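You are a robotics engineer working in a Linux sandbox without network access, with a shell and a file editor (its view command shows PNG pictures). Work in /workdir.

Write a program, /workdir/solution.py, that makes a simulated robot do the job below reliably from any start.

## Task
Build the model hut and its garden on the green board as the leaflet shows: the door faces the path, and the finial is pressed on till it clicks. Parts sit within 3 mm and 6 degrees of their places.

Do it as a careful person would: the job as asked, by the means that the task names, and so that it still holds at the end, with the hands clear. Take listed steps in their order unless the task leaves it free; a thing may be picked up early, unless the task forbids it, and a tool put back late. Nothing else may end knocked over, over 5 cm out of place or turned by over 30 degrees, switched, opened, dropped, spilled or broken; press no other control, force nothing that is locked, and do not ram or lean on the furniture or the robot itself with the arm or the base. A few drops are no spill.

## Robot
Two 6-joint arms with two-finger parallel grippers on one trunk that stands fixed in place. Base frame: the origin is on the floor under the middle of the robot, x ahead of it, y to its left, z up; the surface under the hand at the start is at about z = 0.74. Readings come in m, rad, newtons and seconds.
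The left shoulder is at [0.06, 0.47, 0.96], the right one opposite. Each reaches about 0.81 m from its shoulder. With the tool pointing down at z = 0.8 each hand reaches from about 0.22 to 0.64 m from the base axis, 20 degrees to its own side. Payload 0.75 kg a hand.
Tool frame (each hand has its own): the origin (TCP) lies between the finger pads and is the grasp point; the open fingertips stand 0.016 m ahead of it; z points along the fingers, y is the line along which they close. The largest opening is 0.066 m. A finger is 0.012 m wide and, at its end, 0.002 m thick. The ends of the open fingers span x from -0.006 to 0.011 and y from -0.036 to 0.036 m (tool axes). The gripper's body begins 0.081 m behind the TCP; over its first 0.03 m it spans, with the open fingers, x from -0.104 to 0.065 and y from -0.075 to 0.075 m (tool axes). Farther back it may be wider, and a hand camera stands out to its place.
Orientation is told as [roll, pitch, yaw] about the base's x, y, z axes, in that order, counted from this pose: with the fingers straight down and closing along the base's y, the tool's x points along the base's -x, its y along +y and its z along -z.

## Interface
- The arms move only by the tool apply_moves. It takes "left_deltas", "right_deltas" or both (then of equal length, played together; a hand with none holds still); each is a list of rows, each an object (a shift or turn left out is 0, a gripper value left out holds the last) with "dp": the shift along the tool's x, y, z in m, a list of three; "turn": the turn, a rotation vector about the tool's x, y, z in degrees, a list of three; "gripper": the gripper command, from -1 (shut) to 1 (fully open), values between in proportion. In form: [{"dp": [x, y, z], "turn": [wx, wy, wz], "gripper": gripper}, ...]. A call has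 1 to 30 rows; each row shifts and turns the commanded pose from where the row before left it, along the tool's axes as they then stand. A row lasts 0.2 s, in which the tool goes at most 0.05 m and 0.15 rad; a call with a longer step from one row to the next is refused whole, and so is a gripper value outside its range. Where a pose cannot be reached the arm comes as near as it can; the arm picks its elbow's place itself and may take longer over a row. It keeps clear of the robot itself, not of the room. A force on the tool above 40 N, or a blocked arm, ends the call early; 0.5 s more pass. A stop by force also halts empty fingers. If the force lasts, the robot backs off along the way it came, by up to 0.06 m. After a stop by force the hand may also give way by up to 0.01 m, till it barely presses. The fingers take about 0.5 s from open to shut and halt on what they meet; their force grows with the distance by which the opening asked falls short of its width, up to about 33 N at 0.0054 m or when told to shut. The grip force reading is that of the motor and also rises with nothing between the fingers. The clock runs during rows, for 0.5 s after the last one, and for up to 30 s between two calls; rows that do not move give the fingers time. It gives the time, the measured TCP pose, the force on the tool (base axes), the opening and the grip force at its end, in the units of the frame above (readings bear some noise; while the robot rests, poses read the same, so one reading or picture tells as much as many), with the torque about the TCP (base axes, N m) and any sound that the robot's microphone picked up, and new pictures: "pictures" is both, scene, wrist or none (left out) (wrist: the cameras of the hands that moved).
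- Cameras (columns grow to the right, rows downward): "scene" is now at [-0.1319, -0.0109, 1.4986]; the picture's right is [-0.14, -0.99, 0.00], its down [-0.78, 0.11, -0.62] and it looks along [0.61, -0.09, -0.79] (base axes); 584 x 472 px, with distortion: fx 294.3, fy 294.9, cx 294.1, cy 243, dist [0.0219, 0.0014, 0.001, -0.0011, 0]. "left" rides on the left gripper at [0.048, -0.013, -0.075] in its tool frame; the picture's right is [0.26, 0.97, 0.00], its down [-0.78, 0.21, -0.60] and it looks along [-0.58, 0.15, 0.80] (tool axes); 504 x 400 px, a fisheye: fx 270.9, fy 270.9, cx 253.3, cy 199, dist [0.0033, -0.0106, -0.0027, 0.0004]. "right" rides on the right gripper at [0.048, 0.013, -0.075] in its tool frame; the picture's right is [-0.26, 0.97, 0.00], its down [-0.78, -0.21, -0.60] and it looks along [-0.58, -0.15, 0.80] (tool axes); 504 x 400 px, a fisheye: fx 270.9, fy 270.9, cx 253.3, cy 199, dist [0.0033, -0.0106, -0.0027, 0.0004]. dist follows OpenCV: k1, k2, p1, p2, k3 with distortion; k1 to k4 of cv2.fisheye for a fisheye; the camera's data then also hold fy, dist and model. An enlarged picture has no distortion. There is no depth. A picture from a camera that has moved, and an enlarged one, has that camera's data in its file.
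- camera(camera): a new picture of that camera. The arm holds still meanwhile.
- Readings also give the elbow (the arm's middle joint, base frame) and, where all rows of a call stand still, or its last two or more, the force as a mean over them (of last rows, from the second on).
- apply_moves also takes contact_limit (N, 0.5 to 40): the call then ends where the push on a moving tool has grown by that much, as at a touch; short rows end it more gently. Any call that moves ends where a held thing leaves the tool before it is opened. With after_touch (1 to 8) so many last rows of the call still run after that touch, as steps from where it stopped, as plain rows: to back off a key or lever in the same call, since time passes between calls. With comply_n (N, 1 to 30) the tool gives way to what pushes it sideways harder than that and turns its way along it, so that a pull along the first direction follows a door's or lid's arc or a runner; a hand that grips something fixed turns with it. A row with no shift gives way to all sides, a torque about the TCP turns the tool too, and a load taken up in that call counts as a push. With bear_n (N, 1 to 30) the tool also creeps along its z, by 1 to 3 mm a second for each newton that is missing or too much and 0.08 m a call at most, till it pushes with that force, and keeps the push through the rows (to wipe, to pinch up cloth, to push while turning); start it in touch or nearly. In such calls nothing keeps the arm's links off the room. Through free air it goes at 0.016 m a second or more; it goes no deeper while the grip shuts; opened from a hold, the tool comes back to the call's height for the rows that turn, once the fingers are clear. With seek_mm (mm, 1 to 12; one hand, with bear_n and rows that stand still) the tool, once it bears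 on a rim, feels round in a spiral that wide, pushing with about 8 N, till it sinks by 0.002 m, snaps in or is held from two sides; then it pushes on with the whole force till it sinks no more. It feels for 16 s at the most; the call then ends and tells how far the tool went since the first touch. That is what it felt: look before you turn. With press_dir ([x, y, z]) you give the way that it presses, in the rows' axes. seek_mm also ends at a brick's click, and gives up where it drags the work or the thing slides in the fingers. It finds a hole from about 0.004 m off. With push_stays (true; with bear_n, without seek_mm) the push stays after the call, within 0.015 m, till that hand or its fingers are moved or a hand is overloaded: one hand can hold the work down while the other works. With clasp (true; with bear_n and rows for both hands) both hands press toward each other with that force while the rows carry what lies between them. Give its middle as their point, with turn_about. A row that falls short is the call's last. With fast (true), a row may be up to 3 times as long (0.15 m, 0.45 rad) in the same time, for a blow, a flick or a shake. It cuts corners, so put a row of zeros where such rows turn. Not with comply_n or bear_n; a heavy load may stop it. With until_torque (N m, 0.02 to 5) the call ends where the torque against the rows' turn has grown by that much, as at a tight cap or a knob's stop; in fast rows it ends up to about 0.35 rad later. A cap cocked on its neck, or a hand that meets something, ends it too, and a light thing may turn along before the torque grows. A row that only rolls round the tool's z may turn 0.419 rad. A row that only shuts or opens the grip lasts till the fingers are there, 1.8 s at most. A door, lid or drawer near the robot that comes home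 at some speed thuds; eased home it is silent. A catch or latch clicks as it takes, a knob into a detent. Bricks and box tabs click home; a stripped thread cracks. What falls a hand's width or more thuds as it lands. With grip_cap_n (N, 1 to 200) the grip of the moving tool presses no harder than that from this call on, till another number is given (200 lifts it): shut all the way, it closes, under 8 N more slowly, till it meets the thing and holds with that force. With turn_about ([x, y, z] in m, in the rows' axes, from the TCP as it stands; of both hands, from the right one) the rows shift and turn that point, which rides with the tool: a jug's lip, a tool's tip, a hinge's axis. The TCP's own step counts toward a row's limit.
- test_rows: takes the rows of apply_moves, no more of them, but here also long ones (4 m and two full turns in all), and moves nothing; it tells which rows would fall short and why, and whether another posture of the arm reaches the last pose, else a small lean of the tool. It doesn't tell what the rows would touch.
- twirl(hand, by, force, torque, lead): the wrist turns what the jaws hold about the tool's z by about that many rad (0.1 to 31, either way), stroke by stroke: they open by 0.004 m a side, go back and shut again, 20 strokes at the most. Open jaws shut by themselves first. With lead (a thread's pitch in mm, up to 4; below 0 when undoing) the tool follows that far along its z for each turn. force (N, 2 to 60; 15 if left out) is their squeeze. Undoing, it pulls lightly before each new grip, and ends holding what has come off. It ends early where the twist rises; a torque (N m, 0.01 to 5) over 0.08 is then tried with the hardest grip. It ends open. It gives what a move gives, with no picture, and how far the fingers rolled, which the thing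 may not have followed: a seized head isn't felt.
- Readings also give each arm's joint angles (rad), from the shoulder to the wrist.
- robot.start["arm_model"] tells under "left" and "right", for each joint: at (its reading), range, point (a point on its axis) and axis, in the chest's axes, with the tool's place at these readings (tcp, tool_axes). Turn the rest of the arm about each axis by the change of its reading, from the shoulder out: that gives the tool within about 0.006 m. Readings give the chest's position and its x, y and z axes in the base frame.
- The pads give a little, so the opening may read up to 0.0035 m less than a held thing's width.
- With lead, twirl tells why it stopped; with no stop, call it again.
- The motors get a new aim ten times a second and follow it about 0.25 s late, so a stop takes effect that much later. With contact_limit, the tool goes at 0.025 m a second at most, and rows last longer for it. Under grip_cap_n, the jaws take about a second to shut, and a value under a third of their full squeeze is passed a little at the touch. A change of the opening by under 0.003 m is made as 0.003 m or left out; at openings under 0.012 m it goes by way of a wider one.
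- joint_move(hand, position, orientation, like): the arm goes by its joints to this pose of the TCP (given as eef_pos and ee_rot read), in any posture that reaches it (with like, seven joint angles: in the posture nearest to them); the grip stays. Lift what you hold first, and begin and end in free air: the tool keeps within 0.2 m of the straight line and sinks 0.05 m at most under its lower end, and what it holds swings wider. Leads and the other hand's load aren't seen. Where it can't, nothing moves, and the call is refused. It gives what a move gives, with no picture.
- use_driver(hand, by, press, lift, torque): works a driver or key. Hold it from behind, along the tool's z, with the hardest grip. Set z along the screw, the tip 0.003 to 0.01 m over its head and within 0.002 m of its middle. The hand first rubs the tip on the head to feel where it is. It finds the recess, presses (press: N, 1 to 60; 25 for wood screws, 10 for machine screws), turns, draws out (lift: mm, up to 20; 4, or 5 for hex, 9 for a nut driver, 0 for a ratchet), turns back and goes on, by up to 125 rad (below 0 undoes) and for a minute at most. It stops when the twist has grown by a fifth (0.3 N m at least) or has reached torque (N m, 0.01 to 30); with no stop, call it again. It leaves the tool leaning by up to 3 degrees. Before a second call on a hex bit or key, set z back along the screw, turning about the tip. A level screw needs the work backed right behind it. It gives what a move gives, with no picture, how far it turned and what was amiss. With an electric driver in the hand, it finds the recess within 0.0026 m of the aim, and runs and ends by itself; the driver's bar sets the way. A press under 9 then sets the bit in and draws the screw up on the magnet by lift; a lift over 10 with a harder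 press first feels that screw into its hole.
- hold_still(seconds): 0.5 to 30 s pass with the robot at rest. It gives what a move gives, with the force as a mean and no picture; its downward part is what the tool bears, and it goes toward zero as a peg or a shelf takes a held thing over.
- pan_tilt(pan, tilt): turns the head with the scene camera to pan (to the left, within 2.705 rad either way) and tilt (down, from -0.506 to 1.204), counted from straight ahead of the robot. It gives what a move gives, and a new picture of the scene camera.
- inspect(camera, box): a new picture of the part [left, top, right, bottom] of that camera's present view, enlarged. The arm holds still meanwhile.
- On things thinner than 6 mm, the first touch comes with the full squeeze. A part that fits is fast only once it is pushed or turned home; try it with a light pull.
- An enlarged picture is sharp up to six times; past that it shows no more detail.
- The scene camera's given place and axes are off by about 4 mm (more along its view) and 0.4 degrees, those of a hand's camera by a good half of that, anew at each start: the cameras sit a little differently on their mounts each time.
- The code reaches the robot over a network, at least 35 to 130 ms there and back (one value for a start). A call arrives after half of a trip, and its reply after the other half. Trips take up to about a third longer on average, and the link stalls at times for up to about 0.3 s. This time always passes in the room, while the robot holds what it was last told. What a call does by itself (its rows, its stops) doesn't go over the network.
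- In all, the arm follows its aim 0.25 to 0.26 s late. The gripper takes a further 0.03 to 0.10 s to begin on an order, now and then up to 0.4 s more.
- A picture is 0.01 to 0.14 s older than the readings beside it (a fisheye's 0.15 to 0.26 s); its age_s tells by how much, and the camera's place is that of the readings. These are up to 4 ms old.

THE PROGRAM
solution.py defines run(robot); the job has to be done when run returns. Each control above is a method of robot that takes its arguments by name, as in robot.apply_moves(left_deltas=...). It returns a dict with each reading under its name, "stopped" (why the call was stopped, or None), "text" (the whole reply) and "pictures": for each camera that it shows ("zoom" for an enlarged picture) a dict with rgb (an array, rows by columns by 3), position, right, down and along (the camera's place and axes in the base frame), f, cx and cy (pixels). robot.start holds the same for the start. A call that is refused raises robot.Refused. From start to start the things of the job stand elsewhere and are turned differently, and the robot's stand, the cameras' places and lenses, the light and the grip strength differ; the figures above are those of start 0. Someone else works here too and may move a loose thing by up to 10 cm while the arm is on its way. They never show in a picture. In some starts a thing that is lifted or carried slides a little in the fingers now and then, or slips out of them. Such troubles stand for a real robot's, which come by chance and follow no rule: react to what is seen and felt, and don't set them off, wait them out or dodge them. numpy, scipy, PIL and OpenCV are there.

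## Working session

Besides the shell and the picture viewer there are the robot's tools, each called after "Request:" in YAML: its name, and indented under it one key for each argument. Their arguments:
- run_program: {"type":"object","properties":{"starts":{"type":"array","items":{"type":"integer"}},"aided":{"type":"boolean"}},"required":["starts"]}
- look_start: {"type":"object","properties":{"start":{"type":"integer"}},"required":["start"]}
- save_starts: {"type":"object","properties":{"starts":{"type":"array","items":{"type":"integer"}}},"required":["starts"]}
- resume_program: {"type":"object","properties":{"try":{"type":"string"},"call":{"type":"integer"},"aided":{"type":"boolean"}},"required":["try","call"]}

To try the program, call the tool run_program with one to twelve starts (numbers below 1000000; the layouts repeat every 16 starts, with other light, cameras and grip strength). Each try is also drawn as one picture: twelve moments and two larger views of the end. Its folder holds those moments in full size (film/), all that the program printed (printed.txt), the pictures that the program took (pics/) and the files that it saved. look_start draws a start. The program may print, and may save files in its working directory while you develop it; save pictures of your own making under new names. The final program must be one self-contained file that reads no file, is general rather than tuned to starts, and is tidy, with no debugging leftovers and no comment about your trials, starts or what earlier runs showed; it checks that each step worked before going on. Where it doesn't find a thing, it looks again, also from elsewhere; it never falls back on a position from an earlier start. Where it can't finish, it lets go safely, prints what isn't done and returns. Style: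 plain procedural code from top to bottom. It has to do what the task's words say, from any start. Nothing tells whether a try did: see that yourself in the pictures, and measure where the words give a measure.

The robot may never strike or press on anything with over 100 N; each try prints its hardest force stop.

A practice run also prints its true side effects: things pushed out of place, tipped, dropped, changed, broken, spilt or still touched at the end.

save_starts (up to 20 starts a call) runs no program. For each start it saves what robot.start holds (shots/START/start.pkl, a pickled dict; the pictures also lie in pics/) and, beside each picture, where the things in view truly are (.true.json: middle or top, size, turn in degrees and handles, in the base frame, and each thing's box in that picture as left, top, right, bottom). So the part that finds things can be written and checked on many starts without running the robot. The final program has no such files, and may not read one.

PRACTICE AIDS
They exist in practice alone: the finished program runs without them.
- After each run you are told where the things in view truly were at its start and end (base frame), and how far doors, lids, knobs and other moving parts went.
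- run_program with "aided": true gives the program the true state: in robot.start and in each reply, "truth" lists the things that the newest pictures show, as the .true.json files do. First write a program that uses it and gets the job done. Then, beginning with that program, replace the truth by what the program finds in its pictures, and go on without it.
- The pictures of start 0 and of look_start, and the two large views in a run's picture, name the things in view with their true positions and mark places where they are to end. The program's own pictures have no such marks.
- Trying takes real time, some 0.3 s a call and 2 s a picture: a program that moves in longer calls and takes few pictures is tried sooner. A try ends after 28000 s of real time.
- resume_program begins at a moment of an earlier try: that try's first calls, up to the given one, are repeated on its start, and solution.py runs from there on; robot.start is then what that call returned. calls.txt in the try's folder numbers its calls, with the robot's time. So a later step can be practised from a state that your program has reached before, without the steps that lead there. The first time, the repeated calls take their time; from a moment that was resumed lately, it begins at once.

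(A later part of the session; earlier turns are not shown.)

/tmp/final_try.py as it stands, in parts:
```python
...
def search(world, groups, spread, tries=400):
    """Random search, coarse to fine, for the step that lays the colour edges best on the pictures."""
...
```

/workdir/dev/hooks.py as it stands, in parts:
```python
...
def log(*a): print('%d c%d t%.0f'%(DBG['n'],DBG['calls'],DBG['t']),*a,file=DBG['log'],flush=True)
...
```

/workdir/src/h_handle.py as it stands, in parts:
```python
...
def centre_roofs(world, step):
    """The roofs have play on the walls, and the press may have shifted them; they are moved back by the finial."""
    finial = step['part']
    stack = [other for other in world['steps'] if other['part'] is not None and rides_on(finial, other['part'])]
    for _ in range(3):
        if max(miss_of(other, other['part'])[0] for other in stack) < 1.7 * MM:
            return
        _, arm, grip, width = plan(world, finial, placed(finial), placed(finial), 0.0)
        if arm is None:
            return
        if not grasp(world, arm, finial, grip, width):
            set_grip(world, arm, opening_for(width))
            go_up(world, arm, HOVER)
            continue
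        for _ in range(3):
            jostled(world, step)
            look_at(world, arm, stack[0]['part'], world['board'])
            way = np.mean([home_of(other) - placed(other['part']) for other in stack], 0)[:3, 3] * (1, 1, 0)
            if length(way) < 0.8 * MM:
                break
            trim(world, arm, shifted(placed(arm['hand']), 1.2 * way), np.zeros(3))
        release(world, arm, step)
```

Request:
run_program:
  starts: [2048,2049,2051,2053,2056,2063]
  aided: true

```text
start 2048: the program ran to its end; ended at 3949 s after 2751 calls; force stops 0; side effects: none; picture: runs/045_start2048/film.png
truly, at the start (base frame, m): green garden board middle [0.44, -0.047, 0.75], turned -86.0 degrees; grooved corner post middle [0.52, 0.345, 0.784], turned -90.0 degrees; grooved corner post middle [0.52, 0.285, 0.784], turned -90.0 degrees; grooved corner post middle [0.52, 0.225, 0.784], turned -90.0 degrees; grooved corner post middle [0.52, 0.165, 0.784], turned -90.0 degrees; plain wall panel middle [0.455, 0.2, 0.779], turned -90.0 degrees; window wall panel middle [0.39, 0.31, 0.779], turned -90.0 degrees; window wall panel middle [0.455, 0.31, 0.779], turned -90.0 degrees; door wall panel middle [0.39, 0.2, 0.779], turned -90.0 degrees; large roof tier middle [0.476, -0.301, 0.765], turned -83.0 degrees; medium roof tier middle [0.312, -0.317, 0.761], turned -83.0 degrees; small roof tier middle [0.296, -0.456, 0.763], turned -83.0 degrees; tree trunk middle [0.538, -0.434, 0.791], turned -83.0 degrees; wide tree crown middle [0.406, -0.452, 0.756], turned -83.0 degrees; small tree crown middle [0.482, -0.441, 0.758], turned -83.0 degrees; rain barrel middle [0.27, 0.31, 0.765], turned -90.0 degrees
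truly, at the end (base frame, m): green garden board middle [0.44, -0.047, 0.75], turned -86.0 degrees; grooved corner post middle [0.428, 0.025, 0.79], turned -86.0 degrees; grooved corner post middle [0.432, -0.051, 0.79], turned -86.0 degrees; grooved corner post middle [0.508, -0.046, 0.79], turned 94.0 degrees; window wall panel middle [0.47, -0.049, 0.795], turned 3.0 degrees; door wall panel middle [0.43, -0.013, 0.795], turned -87.0 degrees; large roof tier middle [0.467, -0.009, 0.843], turned -157.0 degrees; medium roof tier middle [0.467, -0.009, 0.867], turned 173.0 degrees; small roof tier middle [0.467, -0.01, 0.889], turned -164.0 degrees; tree trunk middle [0.538, -0.434, 0.791], turned -83.0 degrees; wide tree crown middle [0.406, -0.452, 0.756], turned -83.0 degrees; small tree crown middle [0.482, -0.441, 0.758], turned -83.0 degrees; rain barrel middle [0.269, 0.31, 0.765], turned -90.0 degrees; picket fence middle [0.324, 0.338, 0.765], turned -90.0 degrees; picket fence middle [0.324, 0.255, 0.765], turned -90.0 degrees; picket fence middle [0.324, 0.172, 0.765], turned -90.0 degrees
Not done: trunk, wide crown, small crown, fence, fence, fence, barrel

start 2049: the program ran to its end; ended at 4134 s after 2653 calls; force stops 0; side effects: none; picture: runs/045_start2049/film.png
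truly, at the start (base frame, m): green garden board middle [0.452, 0.008, 0.75], turned -8.0 degrees; grooved corner post middle [0.52, 0.395, 0.784], turned -90.0 degrees; grooved corner post middle [0.52, 0.335, 0.784], turned -90.0 degrees; grooved corner post middle [0.52, 0.275, 0.784], turned -90.0 degrees; grooved corner post middle [0.52, 0.215, 0.784], turned -90.0 degrees; plain wall panel middle [0.455, 0.25, 0.779], turned -90.0 degrees; window wall panel middle [0.39, 0.36, 0.779], turned -90.0 degrees; window wall panel middle [0.455, 0.36, 0.779], turned -90.0 degrees; door wall panel middle [0.39, 0.25, 0.779], turned -90.0 degrees; large roof tier middle [0.485, -0.231, 0.765], turned -93.0 degrees; medium roof tier middle [0.32, -0.217, 0.761], turned -93.0 degrees; small roof tier middle [0.28, -0.352, 0.763], turned -93.0 degrees; tree trunk middle [0.523, -0.373, 0.791], turned -93.0 degrees; wide tree crown middle [0.39, -0.367, 0.756], turned -93.0 degrees; small tree crown middle [0.466, -0.37, 0.758], turned -93.0 degrees; rain barrel middle [0.27, 0.36, 0.765], turned -90.0 degrees
truly, at the end (base frame, m): green garden board middle [0.452, 0.008, 0.75], turned -8.0 degrees; grooved corner post middle [0.379, 0.01, 0.79], turned -98.0 degrees; grooved corner post middle [0.389, 0.085, 0.79], turned -98.0 degrees; grooved corner post middle [0.454, -0.001, 0.79], turned -8.0 degrees; window wall panel middle [0.384, 0.048, 0.795], turned -98.0 degrees; door wall panel middle [0.417, 0.004, 0.795], turned -7.0 degrees; large roof tier middle [0.422, 0.043, 0.843], turned 174.0 degrees; medium roof tier middle [0.422, 0.042, 0.867], turned 146.0 degrees; small roof tier middle [0.422, 0.043, 0.889], turned -144.0 degrees; tree trunk middle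 [0.523, -0.373, 0.791], turned -93.0 degrees; wide tree crown middle [0.39, -0.367, 0.756], turned -93.0 degrees; small tree crown middle [0.466, -0.37, 0.758], turned -93.0 degrees; rain barrel middle [0.271, 0.36, 0.765], turned -90.0 degrees; picket fence middle [0.326, 0.388, 0.765], turned -90.0 degrees; picket fence middle [0.326, 0.305, 0.765], turned -90.0 degrees; picket fence middle [0.325, 0.222, 0.765], turned -90.0 degrees
Not done: trunk, wide crown, small crown, fence, fence, fence, barrel

start 2051: the program ran to its end; ended at 4398 s after 2907 calls; force stops 0; side effects: none; picture: runs/045_start2051/film.png
truly, at the start (base frame, m): green garden board middle [0.376, -0.059, 0.75], turned -87.0 degrees; grooved corner post middle [0.52, 0.345, 0.784], turned -90.0 degrees; grooved corner post middle [0.52, 0.285, 0.784], turned -90.0 degrees; grooved corner post middle [0.52, 0.225, 0.784], turned -90.0 degrees; grooved corner post middle [0.52, 0.165, 0.784], turned -90.0 degrees; plain wall panel middle [0.455, 0.2, 0.779], turned -90.0 degrees; window wall panel middle [0.39, 0.31, 0.779], turned -90.0 degrees; window wall panel middle [0.455, 0.31, 0.779], turned -90.0 degrees; door wall panel middle [0.39, 0.2, 0.779], turned -90.0 degrees; large roof tier middle [0.485, -0.3, 0.765], turned -90.0 degrees; medium roof tier middle [0.32, -0.295, 0.761], turned -90.0 degrees; small roof tier middle [0.287, -0.431, 0.763], turned -90.0 degrees; tree trunk middle [0.53, -0.44, 0.791], turned -90.0 degrees; wide tree crown middle [0.397, -0.441, 0.756], turned -90.0 degrees; small tree crown middle [0.473, -0.44, 0.758], turned -90.0 degrees; rain barrel middle [0.27, 0.31, 0.765], turned -90.0 degrees
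truly, at the end (base frame, m): green garden board middle [0.376, -0.059, 0.75], turned -87.0 degrees; grooved corner post middle [0.364, 0.015, 0.79], turned -87.0 degrees; grooved corner post middle [0.368, -0.062, 0.79], turned 3.0 degrees; grooved corner post middle [0.444, -0.059, 0.79], turned -86.0 degrees; window wall panel middle [0.407, -0.061, 0.795], turned 3.0 degrees; door wall panel middle [0.366, -0.024, 0.795], turned -88.0 degrees; large roof tier middle [0.404, -0.024, 0.843], turned -125.0 degrees; medium roof tier middle [0.404, -0.023, 0.867], turned -156.0 degrees; small roof tier middle [0.404, -0.023, 0.889], turned 136.0 degrees; tree trunk middle [0.53, -0.44, 0.791], turned -90.0 degrees; wide tree crown middle [0.397, -0.441, 0.756], turned -90.0 degrees; small tree crown middle [0.473, -0.44, 0.758], turned -90.0 degrees; rain barrel middle [0.27, 0.31, 0.765], turned -90.0 degrees; picket fence middle [0.325, 0.338, 0.765], turned -90.0 degrees; picket fence middle [0.325, 0.255, 0.765], turned -90.0 degrees; picket fence middle [0.325, 0.172, 0.765], turned -90.0 degrees
Not done: trunk, wide crown, small crown, fence, fence, fence, barrel

start 2053: the program ran to its end; ended at 3705 s after 2610 calls; force stops 0; side effects: none; picture: runs/045_start2053/film.png
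truly, at the start (base frame, m): green garden board middle [0.44, 0.065, 0.75], turned -180.0 degrees; grooved corner post middle [0.52, 0.445, 0.784], turned -90.0 degrees; grooved corner post middle [0.52, 0.385, 0.784], turned -90.0 degrees; grooved corner post middle [0.52, 0.325, 0.784], turned -90.0 degrees; grooved corner post middle [0.52, 0.265, 0.784], turned -90.0 degrees; plain wall panel middle [0.455, 0.3, 0.779], turned -90.0 degrees; window wall panel middle [0.39, 0.41, 0.779], turned -90.0 degrees; window wall panel middle [0.455, 0.41, 0.779], turned -90.0 degrees; door wall panel middle [0.39, 0.3, 0.779], turned -90.0 degrees; large roof tier middle [0.51, -0.216, 0.765], turned -98.0 degrees; medium roof tier middle [0.347, -0.187, 0.761], turned -98.0 degrees; small roof tier middle [0.295, -0.317, 0.763], turned -98.0 degrees; tree trunk middle [0.534, -0.361, 0.791], turned -98.0 degrees; wide tree crown middle [0.403, -0.343, 0.756], turned -98.0 degrees; small tree crown middle [0.478, -0.353, 0.758], turned -98.0 degrees; rain barrel middle [0.27, 0.41, 0.765], turned -90.0 degrees
truly, at the end (base frame, m): green garden board middle [0.44, 0.065, 0.75], turned -180.0 degrees; grooved corner post middle [0.514, 0.074, 0.79], turned -90.0 degrees; grooved corner post middle [0.513, -0.003, 0.79], turned 0.0 degrees; grooved corner post middle [0.437, 0.073, 0.79], turned -90.0 degrees; grooved corner post middle [0.437, -0.003, 0.79], turned 1.0 degrees; plain wall panel middle [0.475, -0.003, 0.795], turned 0.0 degrees; window wall panel middle [0.437, 0.034, 0.795], turned -90.0 degrees; door wall panel middle [0.474, 0.074, 0.795], turned -180.0 degrees; large roof tier middle [0.475, 0.036, 0.843], turned 172.0 degrees; medium roof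 tier middle [0.474, 0.036, 0.867], turned 157.0 degrees; small roof tier middle [0.473, 0.036, 0.889], turned -158.0 degrees; tree trunk middle [0.534, -0.361, 0.791], turned -98.0 degrees; wide tree crown middle [0.403, -0.343, 0.756], turned -98.0 degrees; small tree crown middle [0.478, -0.353, 0.758], turned -98.0 degrees; rain barrel middle [0.268, 0.41, 0.765], turned -90.0 degrees; picket fence middle [0.323, 0.438, 0.765], turned -90.0 degrees
Not done: trunk, wide crown, small crown, fence, fence, fence, barrel

start 2056: the program ran to its end; ended at 3875 s after 2508 calls; force stops 0; side effects: none; picture: runs/045_start2056/film.png
truly, at the start (base frame, m): green garden board middle [0.446, 0.058, 0.75], turned -2.0 degrees; grooved corner post middle [0.573, 0.445, 0.784], turned -91.0 degrees; grooved corner post middle [0.573, 0.385, 0.784], turned -91.0 degrees; grooved corner post middle [0.572, 0.325, 0.784], turned -91.0 degrees; grooved corner post middle [0.571, 0.265, 0.784], turned -91.0 degrees; plain wall panel middle [0.506, 0.301, 0.779], turned -91.0 degrees; window wall panel middle [0.443, 0.412, 0.779], turned -91.0 degrees; window wall panel middle [0.508, 0.411, 0.779], turned -91.0 degrees; door wall panel middle [0.441, 0.302, 0.779], turned -91.0 degrees; large roof tier middle [0.555, -0.201, 0.765], turned -101.0 degrees; medium roof tier middle [0.394, -0.163, 0.761], turned -101.0 degrees; small roof tier middle [0.335, -0.29, 0.763], turned -101.0 degrees; tree trunk middle [0.571, -0.347, 0.791], turned -101.0 degrees; wide tree crown middle [0.441, -0.321, 0.756], turned -101.0 degrees; small tree crown middle [0.516, -0.336, 0.758], turned -101.0 degrees; rain barrel middle [0.323, 0.414, 0.765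], turned -91.0 degrees
truly, at the end (base frame, m): green garden board middle [0.423, 0.062, 0.75], turned -8.0 degrees; grooved corner post middle [0.349, 0.064, 0.79], turned 172.0 degrees; grooved corner post middle [0.36, 0.139, 0.79], turned 82.0 degrees; grooved corner post middle [0.425, 0.053, 0.79], turned -98.0 degrees; window wall panel middle [0.355, 0.102, 0.795], turned -98.0 degrees; door wall panel middle [0.387, 0.058, 0.795], turned -8.0 degrees; large roof tier middle [0.393, 0.097, 0.843], turned -140.0 degrees; medium roof tier middle [0.393, 0.097, 0.867], turned 160.0 degrees; small roof tier middle [0.394, 0.096, 0.889], turned -154.0 degrees; tree trunk middle [0.571, -0.347, 0.791], turned -101.0 degrees; wide tree crown middle [0.441, -0.321, 0.756], turned -101.0 degrees; small tree crown middle [0.515, -0.336, 0.758], turned -101.0 degrees; rain barrel middle [0.323, 0.414, 0.765], turned -91.0 degrees; picket fence middle [0.378, 0.441, 0.765], turned -91.0 degrees; picket fence middle [0.377, 0.358, 0.765], turned -91.0 degrees; picket fence middle [0.376, 0.275, 0.765], turned -91.0 degrees
Not done: trunk, wide crown, small crown, fence, fence, fence, barrel

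start 2063: the program ran to its end; ended at 3651 s after 2509 calls; force stops 0; side effects: none; picture: runs/045_start2063/film.png
truly, at the start (base frame, m): green garden board middle [0.521, 0.099, 0.75], turned 11.0 degrees; grooved corner post middle [0.62, 0.495, 0.784], turned -90.0 degrees; grooved corner post middle [0.62, 0.435, 0.784], turned -90.0 degrees; grooved corner post middle [0.62, 0.375, 0.784], turned -90.0 degrees; grooved corner post middle [0.62, 0.315, 0.784], turned -90.0 degrees; plain wall panel middle [0.555, 0.35, 0.779], turned -90.0 degrees; window wall panel middle [0.49, 0.46, 0.779], turned -90.0 degrees; window wall panel middle [0.555, 0.46, 0.779], turned -90.0 degrees; door wall panel middle [0.49, 0.35, 0.779], turned -90.0 degrees; large roof tier middle [0.595, -0.156, 0.765], turned -93.0 degrees; medium roof tier middle [0.431, -0.141, 0.761], turned -93.0 degrees; small roof tier middle [0.39, -0.275, 0.763], turned -93.0 degrees; tree trunk middle [0.632, -0.298, 0.791], turned -93.0 degrees; wide tree crown middle [0.499, -0.291, 0.756], turned -93.0 degrees; small tree crown middle [0.575, -0.295, 0.758], turned -93.0 degrees; rain barrel middle [0.37, 0.46, 0.765], turned -90.0 degrees
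truly, at the end (base frame, m): green garden board middle [0.435, 0.098, 0.75], turned -13.0 degrees; grooved corner post middle [0.362, 0.106, 0.79], turned 77.0 degrees; grooved corner post middle [0.379, 0.182, 0.79], turned 77.0 degrees; grooved corner post middle [0.437, 0.09, 0.79], turned 77.0 degrees; window wall panel middle [0.37, 0.143, 0.795], turned -103.0 degrees; door wall panel middle [0.4, 0.098, 0.795], turned -12.0 degrees; large roof tier middle [0.408, 0.134, 0.844], turned -104.0 degrees; medium roof tier middle [0.408, 0.134, 0.868], turned -179.0 degrees; small roof tier middle [0.408, 0.134, 0.89], turned -157.0 degrees; tree trunk middle [0.632, -0.298, 0.791], turned -93.0 degrees; wide tree crown middle [0.499, -0.291, 0.756], turned -93.0 degrees; small tree crown middle [0.575, -0.295, 0.758], turned -93.0 degrees; rain barrel middle [0.369, 0.46, 0.765], turned -90.0 degrees; picket fence middle [0.425, 0.488, 0.765], turned -90.0 degrees; picket fence middle [0.424, 0.405, 0.765], turned -90.0 degrees; picket fence middle [0.424, 0.322, 0.765], turned -90.0 degrees
Not done: trunk, wide crown, small crown, fence, fence, fence, barrel
```

```bash
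cd /workdir; rm -rf runs/045_*/pics; python3 - <<'E'
import glob,re,numpy as np
rows=[]
for f in sorted(glob.glob('runs/045_*/log.txt')):
    out=[]
    for l in open(f):
        if 'NOGRASP' in l: out.append('NG')
        m=re.search(r'ROUND shove (\S+) true (.*) \| est (.*) \| calls (\d+) \| est (.*) \| TRUE (.*)',l)
        if m:
            g=lambda s:max(map(float,s.split())) if s.strip() else np.nan
            r=(g(m[2]),g(m[3]),int(m[4]),g(m[5]),g(m[6])); rows.append(r)
            out.append('%.1f/%.1f>%s%.1f/%.1f'%(r[0],r[1],'' if r[2]>15 else '=',r[4],r[3]))
    print(f[5:18],' '.join(out))
r=np.array(rows); c=r[:,2]>15
print(len(r),'centred',c.sum(),'true after: mean %.2f max %.2f'%(np.nanmean(r[c,4]),np.nanmax(r[c,4])),np.sort(r[c,4])[-8:],'| left alone',np.sort(r[~c,4])[-8:])
E
```

```text
045_start2048 1.5/1.6>=1.5/1.6 3.9/4.5>1.1/1.5 3.0/3.7>1.1/1.5 5.5/4.8>2.5/1.9 4.6/4.7>2.7/2.2 5.2/3.7>2.1/0.9 1.1/1.8>0.5/0.8 4.7/3.2>2.1/1.2 4.0/4.0>1.5/1.3 2.1/1.3>=2.1/1.3 4.6/4.3>1.5/1.6 2.7/2.7>1.8/1.3 7.2/6.3>1.8/2.2 3.0/1.7>=3.0/1.7 2.5/1.3>=2.5/1.3 2.5/0.7>=2.5/0.7 4.6/2.3>2.5/1.4 8.5/4.6>0.5/0.7 3.4/3.9>1.1/0.9 1.1/1.2>=1.1/1.2 4.0/2.9>1.5/0.9 3.6/2.3>1.8/1.6 1.5/0.5>=1.5/0.5 3.9/2.2>2.5/1.2 2.7/2.9>1.1/1.1 3.9/4.2>1.8/1.7 4.0/3.7>1.1/1.3 1.5/1.5>=1.5/1.5 2.7/2.2>1.1/1.2 3.3/3.8>1.1/1.6
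045_start2049 2.5/3.0>2.1/1.6 1.5/1.7>=1.5/1.7 3.7/3.4>1.5/1.4 3.7/3.6>1.5/1.7 4.7/4.1>1.5/1.9 2.5/2.5>1.5/1.6 3.6/2.8>2.2/1.4 1.7/1.4>=1.7/1.4 3.8/3.8>1.5/1.5 2.9/2.7>1.5/1.5 1.5/1.5>=1.5/1.5 3.6/2.7>1.6/1.5 2.2/2.0>1.7/1.2 3.0/2.5>1.6/0.6 2.1/2.1>0.8/0.3 1.6/1.3>=1.6/1.3 2.2/1.9>0.8/0.5 3.8/3.3>1.5/1.1 2.2/1.8>1.6/1.2 3.6/2.8>1.7/1.2 2.2/1.4>=2.2/1.4 3.9/3.1>1.7/1.5 2.5/2.4>1.6/1.3 6.5/5.8>1.6/1.5 3.8/3.3>2.5/2.2 2.9/3.0>1.5/1.7 5.7/4.8>0.8/0.6 2.8/2.4>1.5/1.3 2.5/2.0>1.5/1.2 4.2/4.0>0.8/0.9
045_start2051 6.9/4.6>1.9/1.0 5.5/5.9>0.5/1.0 1.5/1.8>0.5/0.8 1.9/0.8>=1.9/0.8 8.8/7.6>2.4/2.6 1.9/2.5>1.0/1.4 3.1/3.0>1.7/1.5 4.1/3.6>1.9/1.3 3.1/2.8>1.5/1.2 2.9/2.5>1.0/1.5 2.4/2.2>1.0/1.1 1.5/2.1>0.5/0.8 3.6/3.7>1.5/1.2 3.1/3.2>0.5/0.7 4.6/4.2>1.0/1.5 2.9/2.0>1.0/1.5 3.3/3.2>1.0/1.6 3.1/2.6>1.0/1.3 4.6/4.7>1.0/1.5 1.8/1.8>1.5/1.1 4.9/4.0>1.9/1.7 5.1/4.6>1.0/1.2 2.8/1.7>=2.8/1.7 3.5/2.7>1.0/0.9 2.8/2.3>1.9/1.4 3.3/2.3>1.0/0.9 2.5/2.1>1.5/1.2 7.0/6.1>1.9/2.1 2.9/2.9>1.0/1.6 3.3/2.2>1.5/1.3
045_start2053 2.2/2.4>1.0/1.0 2.0/2.0>1.0/0.9 3.2/2.7>1.0/1.1 2.8/2.5>1.4/1.3 5.0/4.8>2.2/1.6 5.7/5.8>2.2/1.9 2.2/1.5>=2.2/1.5 3.2/3.7>1.4/1.4 6.4/6.2>1.4/1.0 3.0/2.8>1.0/1.2 3.0/3.4>2.0/1.5 2.2/2.8>1.0/0.7 2.0/1.8>1.0/0.7 2.2/1.6>=2.2/1.6 4.1/3.1>1.0/0.8 2.0/2.2>1.0/1.1 2.2/1.3>=2.2/1.3 3.6/4.0>2.2/1.6 2.0/1.5>=2.0/1.5 3.0/3.4>2.0/1.6 4.2/3.7>1.4/0.7 4.0/3.3>2.2/1.6 2.8/3.1>2.2/1.2 3.2/2.8>2.2/1.2 3.6/3.4>1.4/1.4 3.0/3.7>2.2/1.6 2.2/2.8>1.0/0.9 4.1/3.8>2.0/1.3 5.0/4.5>2.2/1.5 2.2/1.6>=2.2/1.6
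045_start2056 2.2/2.2>2.2/1.0 3.8/3.0>1.5/1.7 1.7/1.3>=1.7/1.3 2.5/2.5>1.5/1.4 5.1/4.0>1.5/1.5 3.5/2.5>1.5/1.6 3.5/3.7>1.5/1.8 2.9/1.8>1.6/1.5 2.6/2.5>1.7/1.2 3.9/3.8>1.7/1.4 2.6/2.1>1.7/1.3 3.6/3.4>2.6/1.5 3.7/4.1>1.6/0.9 2.9/3.1>1.5/1.1 2.9/2.3>1.6/1.4 1.5/1.3>=1.5/1.3 1.5/1.3>=1.5/1.3 4.3/3.0>2.2/1.5 3.6/3.4>1.7/1.4 1.7/1.8>1.7/1.1 2.9/1.8>1.6/1.1 1.7/1.3>=1.7/1.3 2.5/2.3>1.5/1.5 1.6/1.3>=1.6/1.3 2.2/1.9>2.2/1.5 2.5/2.1>1.6/1.5 5.0/4.7>1.7/1.0 0.8/0.7>=0.8/0.7 3.5/2.5>1.6/1.6 3.5/3.5>1.6/1.4
045_start2063 3.4/2.9>1.2/1.1 3.2/2.6>1.2/1.2 2.6/2.4>1.7/1.5 2.1/1.8>1.7/1.2 3.5/3.0>2.4/1.7 3.9/3.1>1.7/1.6 3.9/3.5>1.2/0.7 2.4/1.5>=2.4/1.5 5.3/5.1>1.2/1.1 2.4/1.4>=2.4/1.4 4.2/3.6>1.1/0.7 7.4/5.8>1.6/1.0 2.5/2.2>1.6/1.5 3.0/2.9>1.4/1.4 1.3/1.0>=1.3/1.0 2.5/2.3>1.7/1.0 3.2/2.8>1.7/1.3 3.4/2.4>1.3/1.4 3.2/2.8>1.2/1.0 2.5/2.4>1.2/1.0 3.1/3.0>1.0/0.9 3.5/2.4>1.6/1.4 1.6/1.5>=1.6/1.5 3.3/2.8>1.1/1.2 3.3/2.9>1.1/1.3 3.0/2.4>1.9/1.6 3.5/2.9>1.6/1.7 2.3/1.9>1.6/1.5 1.3/0.6>=1.3/0.6 5.1/4.8>1.2/1.0
180 centred 149 true after: mean 1.51 max 2.70 [2.4 2.4 2.5 2.5 2.5 2.5 2.6 2.7] | left alone [2.2 2.2 2.4 2.4 2.5 2.5 2.8 3. ]
```

```bash
cd /workdir; sed -i 's/for other in stack) < 1.7 \* MM:/for other in stack) < 1.5 * MM:/' src/h_handle.py; grep -n "in stack) <" src/h_handle.py; rm -rf /tmp/src_ctx_i; cp -r src /tmp/src_ctx_i; dev/mk.sh; tail -3 solution.py | cut -c1-100; df -h /workdir | tail -1; python3 -c "print([n%16 for n in (3023,3018,3016,3015,3039,3034,3010,3012,3014,3017,3019,3020)])"
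```

```text
360:        if max(miss_of(other, other['part'])[0] for other in stack) < 1.5 * MM:
    try: _run(Spy(robot))
    except Exception: print(traceback.format_exc()[-700:])
    log('END',*['%s%s'%(x['name'][:2],fmt(np.array(miss_of(x,x['part']))/(MM,MM,DEG))) for x in DBG.
/dev/vda        252G   54G   28G  67% /
[15, 10, 8, 7, 15, 10, 2, 4, 6, 9, 11, 12]
```

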